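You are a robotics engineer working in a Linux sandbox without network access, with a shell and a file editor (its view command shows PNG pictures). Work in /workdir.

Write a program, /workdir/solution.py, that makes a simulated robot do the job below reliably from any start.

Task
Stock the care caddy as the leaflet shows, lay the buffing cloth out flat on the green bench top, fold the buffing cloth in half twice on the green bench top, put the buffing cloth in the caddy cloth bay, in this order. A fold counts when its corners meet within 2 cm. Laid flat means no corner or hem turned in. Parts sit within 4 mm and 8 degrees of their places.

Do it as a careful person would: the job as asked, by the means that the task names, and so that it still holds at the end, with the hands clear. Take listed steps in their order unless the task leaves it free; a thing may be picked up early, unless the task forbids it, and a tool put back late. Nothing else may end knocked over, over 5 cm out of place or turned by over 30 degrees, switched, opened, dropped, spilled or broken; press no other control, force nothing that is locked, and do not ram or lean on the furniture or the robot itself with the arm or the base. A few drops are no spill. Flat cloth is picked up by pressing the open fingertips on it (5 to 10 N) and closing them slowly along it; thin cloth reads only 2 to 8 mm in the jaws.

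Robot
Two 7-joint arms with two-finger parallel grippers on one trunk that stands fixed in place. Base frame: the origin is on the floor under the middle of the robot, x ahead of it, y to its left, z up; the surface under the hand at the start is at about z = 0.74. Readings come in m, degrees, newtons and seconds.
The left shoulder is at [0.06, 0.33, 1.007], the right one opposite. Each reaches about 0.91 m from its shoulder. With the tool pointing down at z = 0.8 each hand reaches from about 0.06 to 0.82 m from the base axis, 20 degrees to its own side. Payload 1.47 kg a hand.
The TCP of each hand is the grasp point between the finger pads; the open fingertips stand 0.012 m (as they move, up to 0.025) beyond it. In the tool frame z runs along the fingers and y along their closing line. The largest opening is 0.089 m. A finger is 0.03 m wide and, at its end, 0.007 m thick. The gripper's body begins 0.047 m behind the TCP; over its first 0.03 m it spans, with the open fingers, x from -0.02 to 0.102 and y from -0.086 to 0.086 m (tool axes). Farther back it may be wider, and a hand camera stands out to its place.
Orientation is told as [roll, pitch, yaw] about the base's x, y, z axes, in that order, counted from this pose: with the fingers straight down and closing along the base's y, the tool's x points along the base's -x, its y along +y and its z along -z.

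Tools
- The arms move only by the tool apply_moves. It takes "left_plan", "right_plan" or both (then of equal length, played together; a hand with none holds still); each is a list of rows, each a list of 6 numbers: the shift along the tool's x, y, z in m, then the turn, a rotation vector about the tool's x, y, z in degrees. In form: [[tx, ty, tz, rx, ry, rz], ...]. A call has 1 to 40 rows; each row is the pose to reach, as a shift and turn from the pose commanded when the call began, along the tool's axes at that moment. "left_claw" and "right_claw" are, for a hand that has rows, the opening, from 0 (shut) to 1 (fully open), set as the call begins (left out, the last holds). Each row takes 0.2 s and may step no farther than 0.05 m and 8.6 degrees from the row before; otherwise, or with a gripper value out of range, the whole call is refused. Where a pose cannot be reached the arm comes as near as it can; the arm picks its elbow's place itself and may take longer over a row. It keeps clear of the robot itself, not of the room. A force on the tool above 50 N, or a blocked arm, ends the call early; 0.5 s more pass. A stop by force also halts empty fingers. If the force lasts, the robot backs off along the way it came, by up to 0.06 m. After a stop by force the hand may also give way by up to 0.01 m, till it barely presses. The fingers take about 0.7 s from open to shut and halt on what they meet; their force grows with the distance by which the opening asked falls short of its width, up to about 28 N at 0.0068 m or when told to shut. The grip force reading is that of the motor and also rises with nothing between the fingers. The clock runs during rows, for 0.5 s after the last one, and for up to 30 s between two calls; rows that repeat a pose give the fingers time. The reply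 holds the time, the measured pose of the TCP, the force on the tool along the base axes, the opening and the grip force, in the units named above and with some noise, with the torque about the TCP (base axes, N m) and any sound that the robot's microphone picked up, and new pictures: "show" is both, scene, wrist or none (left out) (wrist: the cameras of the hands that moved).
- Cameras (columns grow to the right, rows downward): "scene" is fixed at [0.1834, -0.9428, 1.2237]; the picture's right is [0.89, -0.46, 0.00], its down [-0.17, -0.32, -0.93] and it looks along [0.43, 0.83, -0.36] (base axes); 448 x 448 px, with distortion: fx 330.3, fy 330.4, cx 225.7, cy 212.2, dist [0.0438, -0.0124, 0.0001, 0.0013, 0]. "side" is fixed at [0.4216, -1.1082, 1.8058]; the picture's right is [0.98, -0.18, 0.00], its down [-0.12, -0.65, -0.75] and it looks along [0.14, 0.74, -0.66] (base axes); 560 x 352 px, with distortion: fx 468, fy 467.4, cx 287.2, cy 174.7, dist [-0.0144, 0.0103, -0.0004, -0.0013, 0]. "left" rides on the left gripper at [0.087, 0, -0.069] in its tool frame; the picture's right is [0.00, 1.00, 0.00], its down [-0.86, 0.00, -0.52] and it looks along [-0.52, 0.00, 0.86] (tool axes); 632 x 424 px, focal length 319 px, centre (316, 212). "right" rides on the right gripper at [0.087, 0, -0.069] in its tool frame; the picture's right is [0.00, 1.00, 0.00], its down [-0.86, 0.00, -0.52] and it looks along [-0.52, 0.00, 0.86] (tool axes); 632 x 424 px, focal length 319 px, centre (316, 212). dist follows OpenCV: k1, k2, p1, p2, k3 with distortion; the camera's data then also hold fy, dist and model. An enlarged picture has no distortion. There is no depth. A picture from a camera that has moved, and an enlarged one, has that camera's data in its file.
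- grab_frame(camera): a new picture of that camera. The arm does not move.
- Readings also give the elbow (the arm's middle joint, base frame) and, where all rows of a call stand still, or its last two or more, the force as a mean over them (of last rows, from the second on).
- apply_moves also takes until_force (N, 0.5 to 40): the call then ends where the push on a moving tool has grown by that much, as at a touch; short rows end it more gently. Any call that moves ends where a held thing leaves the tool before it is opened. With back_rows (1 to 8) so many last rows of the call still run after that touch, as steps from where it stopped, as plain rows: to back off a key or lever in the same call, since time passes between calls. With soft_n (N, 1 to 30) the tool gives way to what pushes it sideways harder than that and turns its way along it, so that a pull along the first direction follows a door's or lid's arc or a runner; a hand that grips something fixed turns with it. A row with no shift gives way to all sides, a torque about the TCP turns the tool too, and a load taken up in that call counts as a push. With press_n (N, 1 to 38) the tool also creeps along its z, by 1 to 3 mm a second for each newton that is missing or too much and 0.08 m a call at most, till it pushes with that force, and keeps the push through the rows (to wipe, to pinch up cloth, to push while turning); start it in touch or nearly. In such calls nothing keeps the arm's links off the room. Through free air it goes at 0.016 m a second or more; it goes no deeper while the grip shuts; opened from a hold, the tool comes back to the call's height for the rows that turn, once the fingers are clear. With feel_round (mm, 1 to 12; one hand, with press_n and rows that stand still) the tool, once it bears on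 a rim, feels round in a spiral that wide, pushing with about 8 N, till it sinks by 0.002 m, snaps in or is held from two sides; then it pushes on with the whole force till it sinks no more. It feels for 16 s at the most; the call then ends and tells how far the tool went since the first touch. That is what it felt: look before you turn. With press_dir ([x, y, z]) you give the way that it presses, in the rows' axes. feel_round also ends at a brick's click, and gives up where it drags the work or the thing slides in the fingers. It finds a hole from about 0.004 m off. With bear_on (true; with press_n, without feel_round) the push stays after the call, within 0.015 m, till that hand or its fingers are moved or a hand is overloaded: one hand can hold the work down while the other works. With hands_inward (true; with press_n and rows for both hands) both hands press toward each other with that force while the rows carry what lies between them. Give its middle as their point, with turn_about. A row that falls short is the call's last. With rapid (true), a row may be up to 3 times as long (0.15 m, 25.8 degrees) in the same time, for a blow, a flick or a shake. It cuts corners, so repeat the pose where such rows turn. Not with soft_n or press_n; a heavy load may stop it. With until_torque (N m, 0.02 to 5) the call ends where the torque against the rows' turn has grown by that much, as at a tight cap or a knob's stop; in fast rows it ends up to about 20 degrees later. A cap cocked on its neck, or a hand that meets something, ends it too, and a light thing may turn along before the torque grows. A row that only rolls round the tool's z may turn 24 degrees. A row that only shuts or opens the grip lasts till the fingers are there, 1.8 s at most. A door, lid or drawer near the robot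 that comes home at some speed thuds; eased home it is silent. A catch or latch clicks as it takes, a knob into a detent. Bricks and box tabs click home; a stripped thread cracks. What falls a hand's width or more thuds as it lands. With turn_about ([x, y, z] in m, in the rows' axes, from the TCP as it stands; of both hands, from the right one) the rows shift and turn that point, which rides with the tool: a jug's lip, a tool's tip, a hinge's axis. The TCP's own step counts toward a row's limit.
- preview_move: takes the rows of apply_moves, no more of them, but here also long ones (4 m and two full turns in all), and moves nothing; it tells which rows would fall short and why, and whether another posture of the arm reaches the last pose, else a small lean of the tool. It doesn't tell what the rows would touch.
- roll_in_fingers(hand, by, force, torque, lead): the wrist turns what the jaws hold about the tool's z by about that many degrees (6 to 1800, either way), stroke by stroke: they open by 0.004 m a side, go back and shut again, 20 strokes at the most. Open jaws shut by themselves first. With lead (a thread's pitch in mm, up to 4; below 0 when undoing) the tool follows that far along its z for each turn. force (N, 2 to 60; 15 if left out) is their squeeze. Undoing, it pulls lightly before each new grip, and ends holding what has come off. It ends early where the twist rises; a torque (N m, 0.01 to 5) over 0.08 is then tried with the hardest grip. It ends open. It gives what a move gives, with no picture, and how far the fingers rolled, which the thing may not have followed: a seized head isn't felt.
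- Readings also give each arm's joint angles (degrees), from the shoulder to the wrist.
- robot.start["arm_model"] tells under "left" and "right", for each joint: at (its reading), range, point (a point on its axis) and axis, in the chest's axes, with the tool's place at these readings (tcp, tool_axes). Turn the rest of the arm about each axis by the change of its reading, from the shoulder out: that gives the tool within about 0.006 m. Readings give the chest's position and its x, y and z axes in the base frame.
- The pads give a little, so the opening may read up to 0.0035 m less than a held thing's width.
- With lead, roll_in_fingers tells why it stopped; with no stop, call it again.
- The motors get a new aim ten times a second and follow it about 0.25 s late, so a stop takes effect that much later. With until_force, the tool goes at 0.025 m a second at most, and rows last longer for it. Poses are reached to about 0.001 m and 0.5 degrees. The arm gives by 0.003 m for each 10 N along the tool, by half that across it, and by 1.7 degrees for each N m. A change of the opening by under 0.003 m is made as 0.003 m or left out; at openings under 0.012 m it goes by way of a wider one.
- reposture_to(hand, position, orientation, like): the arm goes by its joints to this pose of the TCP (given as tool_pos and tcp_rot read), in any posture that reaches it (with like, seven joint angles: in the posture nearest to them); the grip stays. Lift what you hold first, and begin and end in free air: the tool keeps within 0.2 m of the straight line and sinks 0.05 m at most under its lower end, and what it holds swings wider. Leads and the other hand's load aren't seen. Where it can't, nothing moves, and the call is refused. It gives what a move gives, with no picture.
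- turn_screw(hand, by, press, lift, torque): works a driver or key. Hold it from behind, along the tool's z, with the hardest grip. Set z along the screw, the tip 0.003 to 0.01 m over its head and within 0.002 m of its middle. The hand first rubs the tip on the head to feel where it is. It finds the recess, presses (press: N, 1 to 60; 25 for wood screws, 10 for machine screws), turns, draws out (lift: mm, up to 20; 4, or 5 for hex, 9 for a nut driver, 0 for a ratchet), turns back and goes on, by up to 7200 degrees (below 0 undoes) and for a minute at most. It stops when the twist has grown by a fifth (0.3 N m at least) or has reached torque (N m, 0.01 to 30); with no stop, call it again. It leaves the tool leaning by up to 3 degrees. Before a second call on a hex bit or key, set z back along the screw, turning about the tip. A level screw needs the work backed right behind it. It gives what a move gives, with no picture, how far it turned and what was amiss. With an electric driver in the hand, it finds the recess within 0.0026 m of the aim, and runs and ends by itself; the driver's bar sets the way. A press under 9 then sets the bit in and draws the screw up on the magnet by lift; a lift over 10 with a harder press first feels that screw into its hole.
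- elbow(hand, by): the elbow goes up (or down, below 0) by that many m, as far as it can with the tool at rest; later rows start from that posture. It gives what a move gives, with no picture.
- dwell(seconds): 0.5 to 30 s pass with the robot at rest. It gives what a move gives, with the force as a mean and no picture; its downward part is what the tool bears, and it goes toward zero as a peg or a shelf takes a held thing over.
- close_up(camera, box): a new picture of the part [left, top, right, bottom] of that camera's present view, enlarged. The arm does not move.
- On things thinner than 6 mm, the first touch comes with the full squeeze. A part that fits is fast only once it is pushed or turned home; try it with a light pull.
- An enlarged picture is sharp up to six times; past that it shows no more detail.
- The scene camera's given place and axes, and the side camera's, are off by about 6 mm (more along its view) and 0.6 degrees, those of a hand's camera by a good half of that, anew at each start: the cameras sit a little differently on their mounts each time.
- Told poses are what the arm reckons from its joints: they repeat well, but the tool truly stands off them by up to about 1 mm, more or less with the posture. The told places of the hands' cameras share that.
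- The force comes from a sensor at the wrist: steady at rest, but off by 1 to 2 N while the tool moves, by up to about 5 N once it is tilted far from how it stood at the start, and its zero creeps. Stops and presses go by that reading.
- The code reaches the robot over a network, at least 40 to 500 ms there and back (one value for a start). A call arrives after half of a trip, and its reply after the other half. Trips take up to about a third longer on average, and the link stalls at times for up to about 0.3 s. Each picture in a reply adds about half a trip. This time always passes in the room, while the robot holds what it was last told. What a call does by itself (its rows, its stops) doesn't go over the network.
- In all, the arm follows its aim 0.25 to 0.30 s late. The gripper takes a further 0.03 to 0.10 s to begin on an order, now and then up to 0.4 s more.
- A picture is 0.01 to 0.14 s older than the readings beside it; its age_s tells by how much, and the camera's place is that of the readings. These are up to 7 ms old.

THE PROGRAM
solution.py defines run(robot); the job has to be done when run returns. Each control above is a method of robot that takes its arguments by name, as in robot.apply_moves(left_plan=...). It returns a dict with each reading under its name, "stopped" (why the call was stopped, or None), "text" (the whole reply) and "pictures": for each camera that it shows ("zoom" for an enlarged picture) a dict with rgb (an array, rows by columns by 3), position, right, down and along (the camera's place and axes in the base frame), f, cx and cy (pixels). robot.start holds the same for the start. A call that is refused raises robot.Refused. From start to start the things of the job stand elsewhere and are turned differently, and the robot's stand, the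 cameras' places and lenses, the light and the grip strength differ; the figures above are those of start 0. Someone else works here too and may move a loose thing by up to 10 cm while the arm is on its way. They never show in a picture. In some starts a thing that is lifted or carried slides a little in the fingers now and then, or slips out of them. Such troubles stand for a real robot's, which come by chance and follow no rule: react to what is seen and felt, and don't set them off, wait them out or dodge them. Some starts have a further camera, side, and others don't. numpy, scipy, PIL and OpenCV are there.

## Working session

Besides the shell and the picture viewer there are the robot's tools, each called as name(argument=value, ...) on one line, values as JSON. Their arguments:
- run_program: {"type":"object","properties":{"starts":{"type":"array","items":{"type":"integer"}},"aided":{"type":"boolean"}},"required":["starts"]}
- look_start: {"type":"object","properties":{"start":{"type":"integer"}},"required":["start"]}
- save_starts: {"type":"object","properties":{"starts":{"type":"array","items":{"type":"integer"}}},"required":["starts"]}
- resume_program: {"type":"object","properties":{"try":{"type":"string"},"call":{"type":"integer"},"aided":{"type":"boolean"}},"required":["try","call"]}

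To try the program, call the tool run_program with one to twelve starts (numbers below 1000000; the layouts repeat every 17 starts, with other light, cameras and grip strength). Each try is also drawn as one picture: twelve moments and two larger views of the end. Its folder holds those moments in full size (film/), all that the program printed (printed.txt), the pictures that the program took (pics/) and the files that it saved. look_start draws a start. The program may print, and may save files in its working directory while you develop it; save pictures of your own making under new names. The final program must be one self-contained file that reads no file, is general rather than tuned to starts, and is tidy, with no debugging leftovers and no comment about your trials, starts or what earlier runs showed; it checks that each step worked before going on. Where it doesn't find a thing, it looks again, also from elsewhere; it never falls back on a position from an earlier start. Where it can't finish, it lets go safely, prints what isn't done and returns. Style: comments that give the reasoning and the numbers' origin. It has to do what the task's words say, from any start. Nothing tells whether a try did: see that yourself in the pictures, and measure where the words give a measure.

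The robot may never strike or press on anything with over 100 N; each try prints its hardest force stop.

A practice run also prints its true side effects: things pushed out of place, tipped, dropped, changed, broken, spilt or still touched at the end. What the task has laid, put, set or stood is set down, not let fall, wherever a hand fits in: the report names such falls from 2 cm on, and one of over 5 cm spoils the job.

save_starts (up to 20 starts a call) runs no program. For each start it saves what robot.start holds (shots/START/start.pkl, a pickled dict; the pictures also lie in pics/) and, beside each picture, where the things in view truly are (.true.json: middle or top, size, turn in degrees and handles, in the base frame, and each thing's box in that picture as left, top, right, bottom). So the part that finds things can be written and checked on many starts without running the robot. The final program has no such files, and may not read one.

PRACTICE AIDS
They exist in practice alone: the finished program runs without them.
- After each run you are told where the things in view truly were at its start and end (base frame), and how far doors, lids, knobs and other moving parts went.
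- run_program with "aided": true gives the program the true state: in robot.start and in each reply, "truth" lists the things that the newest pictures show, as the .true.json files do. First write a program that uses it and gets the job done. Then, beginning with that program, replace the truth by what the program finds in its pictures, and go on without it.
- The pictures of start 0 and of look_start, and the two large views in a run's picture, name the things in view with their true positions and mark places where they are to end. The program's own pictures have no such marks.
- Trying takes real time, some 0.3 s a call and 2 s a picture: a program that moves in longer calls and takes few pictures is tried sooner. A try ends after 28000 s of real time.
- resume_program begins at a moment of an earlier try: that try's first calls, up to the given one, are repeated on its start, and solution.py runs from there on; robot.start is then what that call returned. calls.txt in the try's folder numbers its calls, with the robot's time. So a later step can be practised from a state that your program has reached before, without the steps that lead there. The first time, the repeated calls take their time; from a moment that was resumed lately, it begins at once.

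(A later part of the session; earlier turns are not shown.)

```bash
cd /workdir && cat dev/b_view.py dev/d_bench.py
```

```text
# ---------------------------------------------------------------------------
# Pictures
# ---------------------------------------------------------------------------
# Each camera has its own cast and brightness, so pictures are scaled till the
# green top has this colour. The paints are ranges of hue (degrees), saturation
# and brightness after that, measured on the things and widened for shadows.
GREEN_TOP = np.array([0.6, 1.0, 0.8], np.float32)
PAINTS = {
    "green": ((128, 172), (0.16, 0.72), (0.20, 1.9)),
    "wood": ((18, 42), (0.38, 0.70), (0.45, 2.3)),
    "orange": ((16, 39), (0.60, 1.00), (0.55, 9.0)),
    "yellow": ((38, 62), (0.55, 1.00), (0.45, 9.0)),
    "red": ((-15, 19), (0.62, 1.00), (0.30, 9.0)),
    "blue": ((198, 230), (0.40, 1.00), (0.35, 9.0)),
    "emerald": ((66, 156), (0.63, 1.00), (0.30, 2.2)),     # glossy: over wood it turns olive
    "grey": ((172, 260), (0.04, 0.40), (0.25, 2.1)),
    "paper": ((-30, 330), (0.00, 0.20), (1.05, 9.0)),
    "white": ((-30, 330), (0.00, 0.26), (0.60, 9.0)),
    "black": ((-30, 330), (0.00, 1.00), (0.00, 1.25)),
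}


class View:
    """A picture with its camera. `mount` is how the hand camera truly sits
    against its told place: a shift (m) and a turn (radians) in its own axes.
    `light` is the green top's colour in this camera, if already known."""

    def __init__(self, picture, mount=np.zeros(6), light=None, spare_light=None):
        self.rgb = np.ascontiguousarray(picture["rgb"])
        self.f, self.middle = picture["f"], np.array([picture["cx"], picture["cy"]])
        axes = np.column_stack([picture["right"], picture["down"], picture["along"]])
        self.told = np.array(picture["position"]), Rotation.from_matrix(axes).as_matrix()
        self.seat(mount)
        smooth = cv2.GaussianBlur(self.rgb.astype(np.float32), (0, 0), 0.8)    # against the grain
        if light is None:
            hue, saturation, value = cv2.split(cv2.cvtColor(smooth, cv2.COLOR_RGB2HSV))
            green = (hue > 115) & (hue < 180) & (saturation > 0.25) & (value > 40)
            light = np.median(smooth[green], 0) if green.mean() > 0.05 else spare_light
        self.light = light
        self.smooth = smooth / 115 if light is None else smooth / light * GREEN_TOP
        self.hue, self.saturation, self.value = cv2.split(cv2.cvtColor(self.smooth, cv2.COLOR_RGB2HSV))
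        self.hue[self.hue > 330] -= 360
        self.log = np.log(self.smooth + 0.2)               # in this, edges in shadow count as much
        self.free = np.ones(self.hue.shape, np.float32)    # 0 where the hand hides the room
        self.painted = {}

    def paint(self, name):
        """1 where the picture has that colour, else 0."""
        if name not in self.painted:
            mask = self.free > 0
            for channel, (low, high) in zip((self.hue, self.saturation, self.value), PAINTS[name]):
                mask &= (channel >= low) & (channel <= high)
            if name == "black":                # a glossy cap's top mirrors the lamp as grey
                mask &= (self.value < 0.75) | (self.saturation < 0.25)
            if name in ("black", "white"):     # as against the green top in shadow, or worn pale
                mask &= (self.hue < 128) | (self.hue > 172) | (self.saturation < 0.2) | (self.value < 0.2)
            self.painted[name] = mask.astype(np.float32)
        return self.painted[name]

    def edges(self):
        """How sharply the colour changes at each pixel; all strong edges count alike."""
        slopes = np.dstack([cv2.Sobel(self.log, cv2.CV_32F, dx, 1 - dx, scale=0.125) for dx in (0, 1)])
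        return np.minimum(np.linalg.norm(slopes, axis=2), 0.08)

    def without(self, bodies, margin=3, base=None):
        """A copy of `free` (or base) with these convex point sets blotted out."""
        mask = (self.free if base is None else base).copy()
        for points in bodies:
            points = points[(points - self.pos) @ self.axes[:, 2] > 0.005]
            if len(points) > 2:
                hull = cv2.convexHull(np.clip(self.project(points), -5000, 5000).round().astype(np.int32))
                cv2.fillConvexPoly(mask, hull, 0)
                if margin:
                    cv2.polylines(mask, [hull], True, 0, 2 * margin)
        return mask

    def seat(self, mount):
        pos, axes = self.told
        self.pos = pos + axes @ mount[:3]
        self.axes = axes @ Rotation.from_rotvec(mount[3:]).as_matrix()

    def project(self, points):
        local = (np.asarray(points) - self.pos) @ self.axes
        return self.f * local[..., :2] / np.maximum(local[..., 2:], 1e-3) + self.middle - 0.5

    def onto(self, pixels, z):
        """Where the rays through these pixels meet the level z."""
        flat = (np.asarray(pixels, float) + 0.5 - self.middle) / self.f
        rays = np.concatenate([flat, np.ones(flat.shape[:-1] + (1,))], -1) @ self.axes.T
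        return self.pos + rays * (z - self.pos[2]) / rays[..., 2:]

    def inside(self, pixels, border=0):
        height, width = self.rgb.shape[:2]
        return ((pixels[..., 0] >= border) & (pixels[..., 0] <= width - 1 - border)
                & (pixels[..., 1] >= border) & (pixels[..., 1] <= height - 1 - border))

    @staticmethod
    def sample(image, pixels):
        """The image's values at these pixels (any shape), 0 outside."""
        flat = np.asarray(pixels, np.float32).reshape(-1, 2)
        padded = np.vstack([flat, np.zeros((1000 - len(flat) % 1000, 2), np.float32)]).reshape(-1, 1000, 2)
        values = cv2.remap(image, np.clip(padded, -9, 9000), None, cv2.INTER_LINEAR)
        return values.reshape((-1,) + image.shape[2:])[:len(flat)].reshape(
            pixels.shape[:-1] + image.shape[2:])


def hand_view(rig, hand, reply=None):
    """A new picture of that hand's camera (or the reply's), with the fingers blotted out."""
    reply = reply or rig.call("grab_frame", camera=hand)
    if "zoom" in reply["pictures"]:         # an enlarged picture is exposed on its own
        view = View(reply["pictures"]["zoom"], rig.mount[hand], spare_light=rig.light.get(hand))
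    else:
        view = View(reply["pictures"][hand], rig.mount[hand], rig.light.get(hand))
        rig.light[hand] = view.light
    pos, rot = rig.pose(hand)
    fingers = [pos + box_points(box, 0.02) @ rot.T for box in hand_boxes(rig.opening(hand))[:10]]
    # Until the camera's mount is measured, the fingers may stand 12 px off.
    view.free = view.without(fingers, margin=4 if rig.mount[hand].any() else 14)
    return view


def climb(score, start, steps, rounds=3):
    """Local search for the best score; `score` takes many rows of parameters at once."""
    offsets = np.indices([3] * len(start)).reshape(len(start), -1).T - 1
    offsets = offsets[np.argsort(np.abs(offsets).sum(1))]      # staying put wins a tie
    best, steps = np.array(start, float), np.array(steps, float)
    while rounds:
        values = score(best + offsets * steps)
        best = best + offsets[np.argmax(values)] * steps
        if np.argmax(values) == 0:
            steps, rounds = steps / 2, rounds - 1
    return best, float(values.max())


def placed(poses, local):
    """Local points put at many level poses (rows of x, y, yaw in radians)."""
    poses = np.asarray(poses, np.float32)
    local = np.asarray(local, np.float32)
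    cos, sin = np.cos(poses[..., 2:]), np.sin(poses[..., 2:])
    x = poses[..., :1] + cos * local[:, 0] - sin * local[:, 1]
    y = poses[..., 1:2] + sin * local[:, 0] + cos * local[:, 1]
    return np.stack([x, y, np.broadcast_to(local[:, 2], x.shape)], -1)


def share(view, image, points, least=0.25):
    """For each row of points, the mean of `image` over those in sight; too
    few in sight count as that many, which lowers the result."""
    pixels = view.project(points)
    seen = view.sample(view.free, pixels)
    return (view.sample(image, pixels) * seen).sum(-1) / np.maximum(seen.sum(-1), least * seen.shape[-1])


def level_grid(low, high, cell, z):
    """Points of a level grid; the first index runs along x, the second along y."""
    cell = np.broadcast_to(cell, 2)
    x, y = np.meshgrid(*(np.arange(low[i], high[i], cell[i]) for i in (0, 1)), indexing="ij")
    return np.stack([x, y, np.full_like(x, z)], -1)


def edge_pixels(view, points):
    """Pixels and unit normals of edges, each given as a point and a second one along it."""
    pixels = view.project(points[:, 0])
    along = view.project(points[:, 1]) - pixels
    normals = np.stack([along[:, 1], -along[:, 0]], 1)
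    return pixels, normals / np.maximum(np.linalg.norm(normals, axis=1, keepdims=True), 1e-9)


def find_edges(view, image, points, outward, reach, signed=True):
    """Look for a step in `image` across a model's outline. `points` lie on the
    outline, `outward` points off it. Gives, for each point, the step's pixel,
    the outline's normal in the picture and the step's strength (0: none).
    A signed step has to rise outward; else any change of colour counts."""
    pixels, normals = edge_pixels(view, points)
    off = view.project(points[:, 0] + 0.001 * outward) - pixels
    normals *= np.where((normals * off).sum(1) < 0, -1, 1)[:, None]
    offsets = np.arange(-reach - 1, reach + 1.01, 0.5)
    lines = pixels[:, None] + offsets[:, None] * normals[:, None]
    profile = view.sample(image, lines)
    slope = profile[:, 2:] - profile[:, :-2]
    slope = slope if signed else np.linalg.norm(slope, axis=-1)
    # Of two like steps the nearer is preferred.
    best = np.argmax((slope * (1 - 0.4 * (offsets[1:-1] / (reach + 1)) ** 2))[:, 1:-1], axis=1) + 1
    index = np.arange(len(best))
    before, peak, after = (slope[index, best + k] for k in (-1, 0, 1))
    shift = np.clip(0.25 * (after - before) / np.maximum(2 * peak - before - after, 1e-6), -0.5, 0.5)
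    seen = view.inside(lines[:, 0], 1) & view.inside(lines[:, -1], 1) & (peak >= before) & (peak >= after)
    found = pixels + (offsets[best + 1] + shift)[:, None] * normals
    return found, normals, np.where(seen, np.maximum(peak, 0), 0)


def circle_outline(centre, radius, count):
    """Points on a level circle (each with a second one a little along it), and their outward directions."""
    angles = np.arange(count) * 2 * np.pi / count
    out = np.stack([np.cos(angles), np.sin(angles), np.zeros(count)], 1)
    points = np.asarray(centre) + radius * out
    return np.stack([points, points + 0.001 * np.cross(UP, out)], 1), out


def line_outline(start, end, outward, count):
    start, end = np.asarray(start, float), np.asarray(end, float)
    points = start + np.linspace(0.1, 0.9, count)[:, None] * (end - start)
    return np.stack([points, points + 0.001 * unit(end - start)], 1), np.tile(outward, (count, 1))


def joined(parts):
    return np.concatenate([p[0] for p in parts]), np.concatenate([p[1] for p in parts])


# ---------------------------------------------------------------------------
# What is known of the room, and getting about in it
# ---------------------------------------------------------------------------
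HOVER = 0.90        # TCP height at which the fingertips clear the tallest bottle by 0.02 m


class Bench:
    """Looks round, keeps track of the things, and takes the hands from place to place."""

    def __init__(self, robot):
        self.rig = Rig(robot)
        self.steps = leaflet_steps()
        self.parts = sum(self.steps, [])
        self.caddy = self.leaflet = self.front = self.heap = None
        self.views = [hand_view(self.rig, hand, robot.start) for hand in HANDS]
        self.map_room()

    # -- the room ---------------------------------------------------------------
    def map_room(self):
        """The bench's edges, the leaflet and the caddy, from the pictures so far."""
        front, left = green_edges(self.views)
        self.front = self.front if front is None else front
        if left is not None:
            self.rig.wall_y = left - 0.012      # the edge is good to that much
        self.leaflet = Leaflet.find(self.views)
        self.rig.obstacles = [] if self.leaflet is None else Leaflet.blocks(self.leaflet)
        self.caddy = self.caddy or Caddy.find(self.views)

    def look_round(self):
        """Get the arms ready, find the caddy and measure the cameras' mounts on it."""
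        rig = self.rig
        # The hands start with joint 7 near its end, where the elbows would swing out.
        rig.play({"left": [(rig.pose("left")[0], attitude(150))],
                  "right": [(rig.pose("right")[0], attitude(-120))]})
        for hand in HANDS:
            rig.swing_elbow(hand)
        if rig.wall_y is None:
            self.views.append(self.look_from("left", [(rig.pose("left")[0], attitude(90))]))
            self.map_room()
        self.park("left")
        for spot in ((0.55, -0.15), (0.55, 0.1), (0.5, -0.4)):
            if self.caddy is None:
                self.views.append(self.overview("right", spot, 0.42))
                self.map_room()
        if self.caddy is None:
            raise Failed("the caddy is not to be seen")
        self.calibrate()
        self.views.append(self.overview("right", self.caddy.point((-0.10, 0.06), BENCH), 0.42))
        self.map_room()
        for part in self.parts:
            best = 0.0
            for view in self.views[::-1]:
                pose, value = part.find(view, self.mask(view, part), self.floor()) if best < 0.6 else (None, 0)
                if pose is not None and value > best:
                    part.pose, best = pose, value

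    def calibrate(self):
        """Pockets leave 1 mm of play and the camera's place is told to 3.5 mm only.
        Seen from three sides, the caddy's edges give both its pose and that error."""
        centre = self.caddy.point((0, -0.08), HOVER + 0.01)
        azimuth = bearing(centre - self.rig.chain["right"].shoulder)
        views = [self.look_from("right", [self.leant("right", centre - back * heading(yaw), attitude(yaw))
                                          for back in (0.0, 0.03, -0.03, 0.06)])
                 for yaw in azimuth + np.array([290, 180, 70])]
        self.caddy = Caddy.find(views, self.caddy.pose[:2])
        if self.caddy is None:
            raise Failed("the caddy is not to be seen")
        self.caddy.fit(views)
        self.rig.mount["right"] = self.caddy.fit(views, mount=np.zeros(6))
        self.views[HANDS.index("right")].seat(self.rig.mount["right"])
        self.views += views

    # -- getting about ----------------------------------------------------------
    def leant(self, hand, pos, rot):
        """The pose, with the fingers leant outward (or, close by, inward) as
        far as the arm's reach needs; or None."""
        outward = at(pos - self.rig.chain[hand].shoulder, 0)
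        for lean in np.radians([0, 10, 20, 30]) * np.sign(np.linalg.norm(outward) - 0.45):
            pose = pos, turn(np.cross(unit(outward), UP), lean) @ rot
            if self.rig.fits(hand, [pose]):
                return pose
        return None

    def travel(self, hand, pose, **options):
        """Go to a pose above the things on the bench; if the straight way is barred,
        by way of a point where the arm and the wrist are in the middle of their ranges."""
        rig, shoulder = self.rig, self.rig.chain[hand].shoulder
        pos, rot = rig.pose(hand)
        if pos[2] < HOVER - 0.05:
            path = {hand: [self.leant(hand, at(pos, HOVER), rot) or (at(pos, HOVER), rot)]}
            rig.prepare(path)
            rig.play(path, anyway=True)

        def via(end, height):
            azimuth = bearing(end[0] - shoulder)
            point = at(shoulder + 0.42 * heading(azimuth), max(end[0][2], height))
            point[1] = min(point[1], (rig.wall_y or 1) - 0.2)
            return point, attitude(azimuth + 180)

        for _ in range(3):
            usual = rig.swing_elbow(hand, tolerance=25 if hand == "right" else 60)
            start = rig.pose(hand)
            paths = [[pose]] + [[via(end, height) for end in ends] + [pose]
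                                for height in (0.98, 1.12) for ends in ([pose], [start], [start, pose])]
            path = next((path for path in paths if usual and rig.prepare({hand: path})), None)
            if path is not None or not rig.fits(hand, [pose]):
                break
            # Boxed in at the edge of its range: toward that middle there is always more room.
            print("   BOXED", hand)
            middle = via(start, 1.02)[0], attitude(bearing(-start[1][:, 0]))
            rig.go(hand, *between(start, middle, 0.5, 0)[:2], step=0.015, degrees=4, anyway=True)
        reply = rig.play({hand: path or [pose]}, **options)
        if reply["stopped"] or np.linalg.norm(rig.pose(hand)[0] - pose[0]) > 0.01:
            raise Failed(f"the {hand} hand did not get to {np.round(pose[0], 3)}")

    def park(self, hand):
        """Out of the other hand's way and sight."""
        y = min(0.48, (self.rig.wall_y or 0.45) - 0.11) if hand == "left" else -0.3
        pos = np.array([0.38, y, 1.0])
        if np.linalg.norm(self.rig.pose(hand)[0] - pos) > 0.02:
            self.travel(hand, (pos, attitude(180)), grip=0.03)

    def look_from(self, hand, poses):
        """A picture from the first of these poses that the arm can take."""
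        for pose in poses:
            if pose is not None and self.rig.fits(hand, [pose]):
                self.travel(hand, pose, hold=1)
                return hand_view(self.rig, hand)
        raise Failed(f"the {hand} hand cannot get its camera there")

    def overview(self, hand, spot, height, yaws=(180, 150, 210, 120, 240), lean=18):
        """A picture from `height` above the bench, nearly straight down on the spot."""
        poses = []
        for back in (0.0, 0.05, 0.1, 0.15):
            for yaw in yaws:
                rot = attitude(yaw, lean, yaw + 180)
                eye = at(spot, BENCH + height) - (back, 0, 0)
                poses.append((eye - rot @ CAMERA_AT, rot))
        return self.look_from(hand, poses)

    # -- the things -------------------------------------------------------------
    def floor(self, near=None, radius=0.0):
        """Points 4 mm apart where a loose part can be: on the bench, on the caddy or in its bay."""
        points = level_grid(*REACHED, 0.004, BENCH).reshape(-1, 3)
        if near is not None:
            points = points[np.linalg.norm(points[:, :2] - near[:2], axis=1) < radius]
        # The bench goes on 0.02 m in front of its green top.
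        keep = ((points[:, 0] > (self.front or 0) - 0.015) & (points[:, 1] < (self.rig.wall_y or 1))
                & (np.abs(points[:, 1] - self.caddy.pose[1] - 0.1) < 0.5))
        for block in self.rig.obstacles:
            keep &= block.distance(points) > 0.006
        points[:, 2] = self.caddy.height(points)
        return points[keep]

    def mask(self, view, but=None):
        """The picture without the leaflet, and without the parts that stand in front of `but`."""
        def away(part):
            return np.inf if part is None or part.pose is None else np.linalg.norm((part.pose[0] - view.pos)[:2])

        bodies = [block.points() for block in self.rig.obstacles]
        if but is not None and but.shape.main == "grey" and self.front is not None:
            # The room's floor, seen past the bench's front, is grey too.
            bodies.append(level_grid((self.front - 0.62, -1), (self.front, 1), 0.04, BENCH).reshape(-1, 3))
        for part in self.parts:
            if away(part) < away(but):
                bodies += part.shape.bodies(*part.pose)
        return view.without(bodies, margin=2)

    def note_parts(self, view, parts, fallen=False):
        """Update these parts' poses from a picture; gives those that it shows."""
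        shown = []
        for part in parts:
            mask, found = self.mask(view, part), (None, 0)
            if part.pose is not None:
                middle = part.block().centre
                found = part.find(view, mask, self.floor(middle, 0.012), not part.upright())
            if found[0] is None:
                found = max((part.find(view, mask, self.floor(), f) for f in {False, fallen}), key=lambda r: r[1])
            if found[0] is not None:
                part.pose, part.sure = found
                shown.append(part)
        return shown

    def hunt(self, part, last=None):
        """Look for a part, standing or fallen, from one place after another."""
        last = last if part.pose is None else part.pose[0]
        part.pose = None
        spots = [self.caddy.point(xy, BENCH) for xy in ((-0.15, -0.08), (-0.1, 0.25), (0.05, -0.15))]
        for yaws in ((180, 150, 210), (100, 120, 80), (270, 250, 290)):
            for spot in ([] if last is None else [last + 0.09 * heading(yaws[0] + 180)]) + spots:
                try:
                    view = self.overview("right", spot, 0.34, yaws, lean=8)
                except Failed:
                    continue
                self.note_parts(view, [p for p in self.parts if p is not part and not p.seated])
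                if self.note_parts(view, [part], fallen=True):
                    return
        raise Failed(f"the {part.name} is not to be seen")

    def clearance(self, points, poses, but=None):
        """The least distance of these points, taken to each of the poses, from the
        other things. The caddy and the bench count 0.01 m more: nothing there tips over."""
        points = np.vstack([pos + points @ rot.T for pos, rot in poses])
        blocks = self.rig.obstacles + [p.block() for p in self.parts if p is not but and p.pose is not None]
        firm = min(self.caddy.distance(points).min(), points[:, 2].min() - BENCH)
        return min([block.distance(points).min() for block in blocks] + [firm + 0.01 * (firm > 0.001)])

    def free_spots(self, part):
        """A few places on the green top, near the part, that are well clear of everything else."""
        points = level_grid((self.front + 0.05, self.caddy.pose[1] - 0.2),
                            (self.caddy.pose[0] + 0.05, self.caddy.pose[1] + 0.35), 0.02, BENCH).reshape(-1, 3)
        blocks = self.rig.obstacles + [p.block() for p in self.parts if p is not part and p.pose is not None]
        room = np.min([block.distance(points) for block in blocks + [self.caddy]], 0)
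        merit = np.minimum(room, 0.07) - 0.1 * np.linalg.norm(points - part.pose[0], axis=1)
        spots = []
        for point in points[np.argsort(-merit)]:
            if len(spots) < 4 and all(np.linalg.norm(point - spot) > 0.05 for spot in spots):
                spots.append(point)
        return spots

    def recheck_caddy(self, view):
        """Fit the caddy's pose afresh to a close picture. False, with the caddy
        found anew, if it is not where it was."""
        filled, mask = [p.key for p in self.parts if p.seated], self.mask(view)
        fresh = Caddy(self.caddy.pose)
        fresh.fit([view], [mask], filled)
        if fresh.misfit > 0.6:
            fresh = Caddy.find([view], self.caddy.pose[:2]) or fresh
            fresh.fit([view], [mask], filled)
        moved = np.linalg.norm((fresh.pose - self.caddy.pose) * (1, 1, 0.1))
        self.misfit = fresh.misfit
        if fresh.misfit < 0.6:
            self.caddy = fresh
            for part in self.parts:
                part.pose = part.seat(fresh) if part.seated else part.pose
        return moved < 0.004 or fresh.misfit > 0.6

    def shows_seated(self, view, part):
        """Whether the part's edges above the rim are where they are when it stands in its pocket."""
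        seat, mask = part.seat(self.caddy), self.mask(view, part)
        pose, agreed = part.refine(view, mask, seat, 0.004, part.depth + 0.001)
        likeness = part.shape.likeness(view, pose[0][None], pose[1], mask, part.depth + 0.001)[0]
        print('     seat',part.key,(pose[0]-seat[0])*1e3,round(agreed,2),round(likeness,2))
        return agreed > 0.4 and likeness > 0.2 and np.linalg.norm(pose[0] - seat[0]) < 0.0025
```

```bash
cd /workdir && cat dev/e_stock.py
```

```text
# ---------------------------------------------------------------------------
# Stocking the caddy. The right hand does it all: only it reaches the pockets.
# ---------------------------------------------------------------------------
class Grasp:
    """A way to hold a part: the hand turned by `yaw` about the part's axis and
    tipped by `pitch` about its closing line, which leaves the pads flat on it.
    `pos` and `rot` are the hand's pose in the part's frame."""

    PLAY = 0.011        # the jaws come down this much wider than the part

    def __init__(self, part, yaw, pitch):
        shape = part.shape
        self.part, self.yaw, self.pitch = part, yaw, pitch
        self.width = 2 * (shape.radius + np.abs(heading(yaw + 90)[:2]) @ shape.core)
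        self.rot = attitude(yaw, pitch, yaw + 180)
        tip = tip_length(self.width)
        if part.upright():
            # The middle of what the pads touch lies on the part's axis, and no
            # corner of a fingertip (0.016 m from its middle) comes lower than `hold`.
            behind = min(0.02, (shape.height - part.hold) / 2)
            height = part.hold + behind * -self.rot[2, 2] + 0.016 * abs(self.rot[2, 0])
            self.pos = height * UP - (tip - behind) * self.rot[:, 2]
        else:
            # On a part that lies, the lower corner of the fingertips stops 2 mm
            # over what it lies on (a part's own x then points down).
            rise = 0.002 + 0.016 * abs(self.rot[0, 0]) - shape.radius - shape.core[0]
            self.pos = np.array([-max(rise, -0.012), 0, 0.5 * shape.height]) - tip * self.rot[:, 2]
        self.origin = None      # at the moment it was taken: a picture, the hand's pose and the part's

    def hand_at(self, foot, axes):
        return foot + axes @ self.pos, axes @ self.rot

    def part_at(self, pos, rot):
        axes = rot @ self.rot.T
        return pos - axes @ self.pos, axes

    def correct(self, hand, part):
        """Take these poses of the hand and of the part for the grasp."""
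        self.pos, self.rot = (hand[0] - part[0]) @ part[1], part[1].T @ hand[1]

    def points(self):
        """The part's surface in the tool's frame."""
        mesh = self.part.shape.mesh[:, ::4]
        mesh = np.concatenate([mesh] + [mesh[:-1] + s * np.diff(mesh, axis=0) for s in (0.25, 0.5, 0.75)])
        return (mesh.reshape(-1, 3) - self.pos) @ self.rot


class Stocker:
    ENOUGH = 0.012      # more clearance than this is no better

    def __init__(self, bench):
        self.bench, self.rig = bench, bench.rig

    def stock(self):
        """Fill the pockets in the leaflet's order. A part that slips, or that
        someone moves, is looked for and taken afresh."""
        for part in self.bench.parts:
            for _ in range(10):
                if not part.seated:
                    self.stow(part)
            if not part.seated:
                raise Failed(f"the {part.name} is not in its pocket")

    def stow(self, part):
        """One try at a part."""
        if part.pose is None:
            self.bench.hunt(part)
        grasp = self.plan(part)
        if not self.pick(grasp):
            return
        if not (self.insert(grasp) if part.upright() else self.stand_up(grasp)):
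            self.put_back(grasp)
            self.bench.hunt(part, self.rig.pose("right")[0])
        # A part may also have dropped into its pocket.
        if part.upright() and np.linalg.norm((part.pose[0] - part.seat(self.bench.caddy)[0])[:2]) < 0.03:
            self.check_seat(part)

    # -- choosing how to hold and turn --------------------------------------------
    def choose(self, part, options, opening):
        """Of (key, hand pose) options, the key of the one that is clearest of
        the neighbours and, that given, the least turn away; None if none fits."""
        points, now, rated = hand_points(opening), self.rig.pose("right")[1], []
        for key, pose in options:
            room = min(self.bench.clearance(points, [pose], part), self.ENOUGH)
            rated.append((room - 0.0006 * np.linalg.norm(rotvec(now.T @ pose[1])), room, key, pose))
        for _, room, key, (pos, rot) in sorted(rated, key=lambda r: -r[0]):
            if room > 0.0015 and self.rig.fits("right", [(pos, rot), (pos + 0.04 * UP, rot)]):
                return key
        return None

    def goal(self, grasp):
        """Where the part is to go, as a pose: into its pocket, turned in any way
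        that fits; a fallen part is first stood on a free spot of the bench."""
        part, caddy = grasp.part, self.bench.caddy
        if part.upright():
            foot, axes = part.seat(caddy)
            poses = [(foot, axes @ turn(UP, a)) for a in np.radians(np.arange(0, 360, 10 if part.round else 180))]
        else:
            spots = self.bench.free_spots(part)
            poses = [(foot, turn(UP, a)) for foot in spots for a in np.radians(np.arange(0, 360, 20))]
        return self.choose(part, [(pose, grasp.hand_at(*pose)) for pose in poses], grasp.width + 0.007)

    def plan(self, part):
        """A grasp that fits both where the part is and where it is to go."""
        if part.upright():
            yaws = range(0, 360, 10 if part.round else 90)
            choices = [[(yaw, pitch) for yaw in yaws for pitch in {size, -size}] for size in (0, 12, 24, 36)]
        else:
            # Half of the quarter turn is taken before it, half after.
            choices = [[(0, size), (180, -size)] for size in (55, 65, 45, 75, 90)]
        for choice in choices:
            grasps = [Grasp(part, *angles) for angles in choice]
            for width in sorted({round(g.width, 4) for g in grasps}):
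                options = [(g, g.hand_at(*part.pose)) for g in grasps if round(g.width, 4) == width]
                for _ in range(2):
                    grasp = self.choose(part, options, width + Grasp.PLAY)
                    if grasp is not None and self.goal(grasp) is not None:
                        return grasp
                    options = [option for option in options if option[0] is not grasp]
        raise Failed(f"the hand cannot get at the {part.name}")

    # -- picking ----------------------------------------------------------------
    def over(self, pose, height=HOVER):
        pose = at(pose[0], max(height, pose[0][2] + 0.03)), pose[1]
        return self.bench.leant("right", *pose) or pose

    def pick(self, grasp):
        """Take the part. False if it is not where it was, or the way is not clear any more."""
        bench, rig, part = self.bench, self.rig, grasp.part
        opening, before = grasp.width + Grasp.PLAY, part.pose
        bench.travel("right", self.over(grasp.hand_at(*before)), grip=opening, hold=1)
        if part not in bench.note_parts(hand_view(rig, "right"), [p for p in bench.parts if not p.seated]):
            bench.hunt(part)
            return False
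        if part.pose[1][:, 0] @ before[1][:, 0] < -0.7:      # the eraser looks alike from both ends
            part.pose = part.pose[0], turn(UP, np.pi) @ part.pose[1]
        pos, rot = grasp.hand_at(*part.pose)
        if (np.linalg.norm(part.pose[0] - before[0]) > 0.012 or np.abs(part.pose[1] - before[1]).max() > 0.3
                or bench.clearance(hand_points(opening), [(pos, rot)], part) < 0.0012):
            return False
        # Quickly to just over the part, then slowly enough to stop at a touch.
        top = max(body[:, 2].max() for body in part.shape.bodies(*part.pose))
        above = at(pos, top + tip_length(opening) + 0.012), rot
        rig.play({"right": [self.over((pos, rot), rig.pose("right")[0][2]), above]})
        stopped = rig.go("right", pos, rot, step=0.01, until_force=5)["stopped"]
        view = hand_view(rig, "right")
        pose, agreed = part.refine(view, view.free, part.pose, 0.005)
        self.debug0(locals())
        if not stopped and agreed > 0.3 and np.linalg.norm(pose[0] - part.pose[0]) < 0.003:
            rig.grip("right", 0.0)
            if abs(rig.opening("right") - grasp.width + 0.0015) < 0.004:
                self.note_grasp(grasp, (pose[0] + part.pose[0]) / 2)
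                return True
            rig.grip("right", opening)
        rig.go("right", *above)
        return False

    def note_grasp(self, grasp, foot):
        """Record how the part sits in the jaws, which have drawn it to their middle."""
        part, (pos, rot) = grasp.part, self.rig.pose("right")
        closing, axes = at(rot[:, 1], 0), part.pose[1]
        if not (part.round and part.upright()):
            axes = turn(UP, np.radians(bearing(closing) - bearing(axes @ grasp.rot[:, 1]))) @ axes
        foot = foot + closing * ((pos - foot) @ closing)
        # The pocket will be judged by the camera, so the middle is taken as that sees it.
        view = hand_view(self.rig, "right")
        shift = part.shape.fit(view, lambda v: (foot + v[0] * closing, axes), [0.0], view.free, prior=300)[0]
        part.pose = foot + np.clip(shift[0], -0.001, 0.001) * closing, axes
        grasp.correct((pos, rot), part.pose)
        grasp.origin = view, (pos, rot), part.pose
        self.dy = shift[0]

    def holds(self, grasp, view):
        """Whether the part is still held well enough; the grasp is brought up to date.
        The camera rides with the hand, so unless the part has slid or turned between
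        the pads, its edges and print are on the same pixels as when it was taken."""
        rig, shape = self.rig, grasp.part.shape
        if abs(rig.opening("right") - grasp.width + 0.0015) > 0.004:
            return False
        first, (pos, rot), (foot, axes) = grasp.origin
        pivot = pos + (tip_length(grasp.width) - 0.012) * rot[:, 2]
        points, normals = foot + shape.surface[0] @ axes.T, shape.surface[1] @ axes.T
        points = points[(((first.pos - points) * normals).sum(1) > 0)
                        & (first.sample(first.free, first.project(points)) > 0.99)]
        before, after = first.sample(first.edges(), first.project(points)), view.edges()
        before = unit(before - before.mean())

        def moved(values):
            tipped = turn(rot[:, 1], values[1])
            return tipped, pivot - tipped @ (pivot + values[0] * axes[:, 2])

        def score(rows):
            pixels = first.project(np.array([points @ r.T + p for r, p in map(moved, rows)], np.float32))
            seen = view.sample(after, pixels)
            seen -= seen.mean(1, keepdims=True)
            return seen @ before / np.maximum(np.linalg.norm(seen, axis=1), 1e-6)

        trials = level_grid((-0.003, -0.2), (0.016, 0.2), (0.001, 0.02), 0).reshape(-1, 3)[:, :2]
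        values, match = climb(score, trials[np.argmax(score(trials))], (0.0005, 0.01))
        still = score(np.zeros((1, 2)))[0]
        self.debug(locals())
        if match < still + 0.1:
            values = np.zeros(2)
        if match < 0.4 or values[0] > 0.014 or abs(values[1]) > 0.19:
            return False
        tipped, shift = moved(values)
        grasp.correct((pos, rot), (tipped @ foot + shift, tipped @ axes))
        return True

    # -- carrying and putting down ------------------------------------------------
    def carry(self, grasp, goal):
        """Take the part to that pose, as low as the other things allow: it falls less if it slips."""
        bench, rig = self.bench, self.rig
        start, end = rig.pose("right"), grasp.hand_at(*goal)
        points = np.vstack([hand_points(grasp.width, 0.016), grasp.points()])
        needed = min(0.8 * bench.clearance(points, [end], grasp.part), self.ENOUGH)
        for raised in np.arange(0.006, 0.15, 0.012):
            path = [bench.leant("right", at(start[0], max(start[0][2], end[0][2] + raised)), start[1]),
                    bench.leant("right", end[0] + raised * UP, end[1]), end]
            lifted = None if None in path else rig.way({"right": path[:1]}, lenient=True)[1]
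            spins = lifted and rig.way({"right": path[1:]}, lifted, lenient=True)[0]
            print("     carry",round(raised,3),[p is None for p in path],spins) if spins is None else 0
            if spins is not None:
                rows = rig.rows({"right": path[0]}, {"right": path[1:2]}, 0.008, 4.0, spins)["right"]
                if bench.clearance(points, rows, grasp.part) >= min(needed, 0.8 * bench.clearance(points, path[:1], grasp.part)):
                    return not (rig.go("right", *path[0], step=0.02)["stopped"]
                                or rig.play({"right": path[1:]}, step=0.03, hold=1)["stopped"])
        return False

    def insert(self, grasp):
        """Carry the part to its pocket and lower it in. False if it is still in the hand, or lost."""
        bench, rig, part = self.bench, self.rig, grasp.part
        goal = self.goal(grasp)
        if goal is None or not self.carry(grasp, (at(goal[0], Caddy.TOP + 0.016), goal[1])):
            print('     no carry',goal is None)
            return False
        # Pocket and part are seen by one camera from the same distance, so its errors and the arm's drop out.
        view = hand_view(rig, "right")
        if not self.holds(grasp, view):
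            return False
        part.pose = grasp.part_at(*rig.pose("right"))
        if not bench.recheck_caddy(view):
            return False
        seat, axes = part.seat(bench.caddy)[0], goal[1]
        if not part.round:
            axes = bench.caddy.axes() @ turn(UP, np.pi * (axes[:, 0] @ bench.caddy.axes()[:, 0] < 0))
        # The hand wanders by about 0.5 mm, so a part that catches on the rim gets a second
        # try at the same place, and then at places round it, as far apart as the pocket's play.
        misses = [np.zeros(3)] * 2 + [0.0015 * heading(a) for a in (0, 180, 60, 240, 120, 300)]
        for miss in misses + [0.003 * heading(a) for a in range(0, 360, 45)]:
            above, down = (grasp.hand_at(at(seat + miss, z), axes) for z in (Caddy.TOP + 0.003, seat[2] - 0.003))
            rig.play({"right": [(at(rig.pose("right")[0], max(above[0][2], rig.pose("right")[0][2])), above[1]),
                                above]}, step=0.02)
            rig.go("right", *down, step=0.005, until_force=5)
            self.debug2(locals())
            if rig.opening("right") < grasp.width - 0.006:
                return False
            # On the rim the rounded foot sinks by 4 mm at most.
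            if grasp.part_at(*rig.pose("right"))[0][2] < Caddy.TOP - 0.008:
                self.release(grasp, grasp.width + 0.007)
                part.pose = seat, axes
                return True
        return False

    def stand_up(self, grasp):
        """Turn a fallen part upright in the air and stand it on the bench."""
        rig, part = self.rig, grasp.part
        goal = self.goal(grasp)
        if goal is None:
            return False
        end = grasp.hand_at(*goal)
        high = HOVER + 0.06
        path = [(at(rig.pose("right")[0], high), rig.pose("right")[1]), (at(end[0], high), end[1]),
                (end[0] + 0.02 * UP, end[1])]
        lifted = rig.way({"right": path[:1]})[1]
        if lifted is None or rig.way({"right": path[1:]}, lifted)[0] is None:
            return False
        if rig.go("right", *path[0], step=0.025)["stopped"] or rig.play({"right": path[1:]}, step=0.025)["stopped"]:
            return False
        rig.go("right", end[0] - 0.005 * UP, end[1], step=0.005, until_force=4)
        self.release(grasp, grasp.width + 0.014)
        part.pose = goal
        return True

    def release(self, grasp, opening):
        """Open, and draw the hand straight up off the part."""
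        self.rig.grip("right", opening)
        pos, rot = self.rig.pose("right")
        self.rig.play({"right": [(pos + 0.04 * UP, rot), self.over((pos, rot), HOVER + 0.015)]}, hold=1)

    def put_back(self, grasp):
        """Set whatever is still in the jaws down where the part came from. It
        may hang far lower than it was taken, so the hand feels its way down."""
        rig = self.rig
        if rig.opening("right") > 0.005:
            (pos, rot), origin = rig.pose("right"), grasp.origin[1]
            if np.linalg.norm((pos - origin[0])[:2]) > 0.005:
                high = HOVER + 0.07
                rig.go("right", *self.over((pos, rot), high), step=0.025)
                rig.play({"right": [self.over(origin, high), (origin[0] + 0.06 * UP, origin[1])]}, step=0.025)
            rig.go("right", *origin, step=0.01, until_force=4)
        self.release(grasp, grasp.width + Grasp.PLAY)
        grasp.part.pose = None

    def check_seat(self, part):
        """Look whether the part stands in its pocket; if not, find where it is."""
        bench, rig = self.bench, self.rig
        for yaw in (None, 200, 100, 290):
            part.pose, part.seated = part.seat(bench.caddy), True
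            if yaw is not None:
                bench.travel("right", self.over((part.pose[0], attitude(yaw)), HOVER + 0.015), hold=1)
            view = hand_view(rig, "right")
            bench.recheck_caddy(view)
            if bench.shows_seated(view, part):
                return
        part.seated = False
        bench.hunt(part)
```

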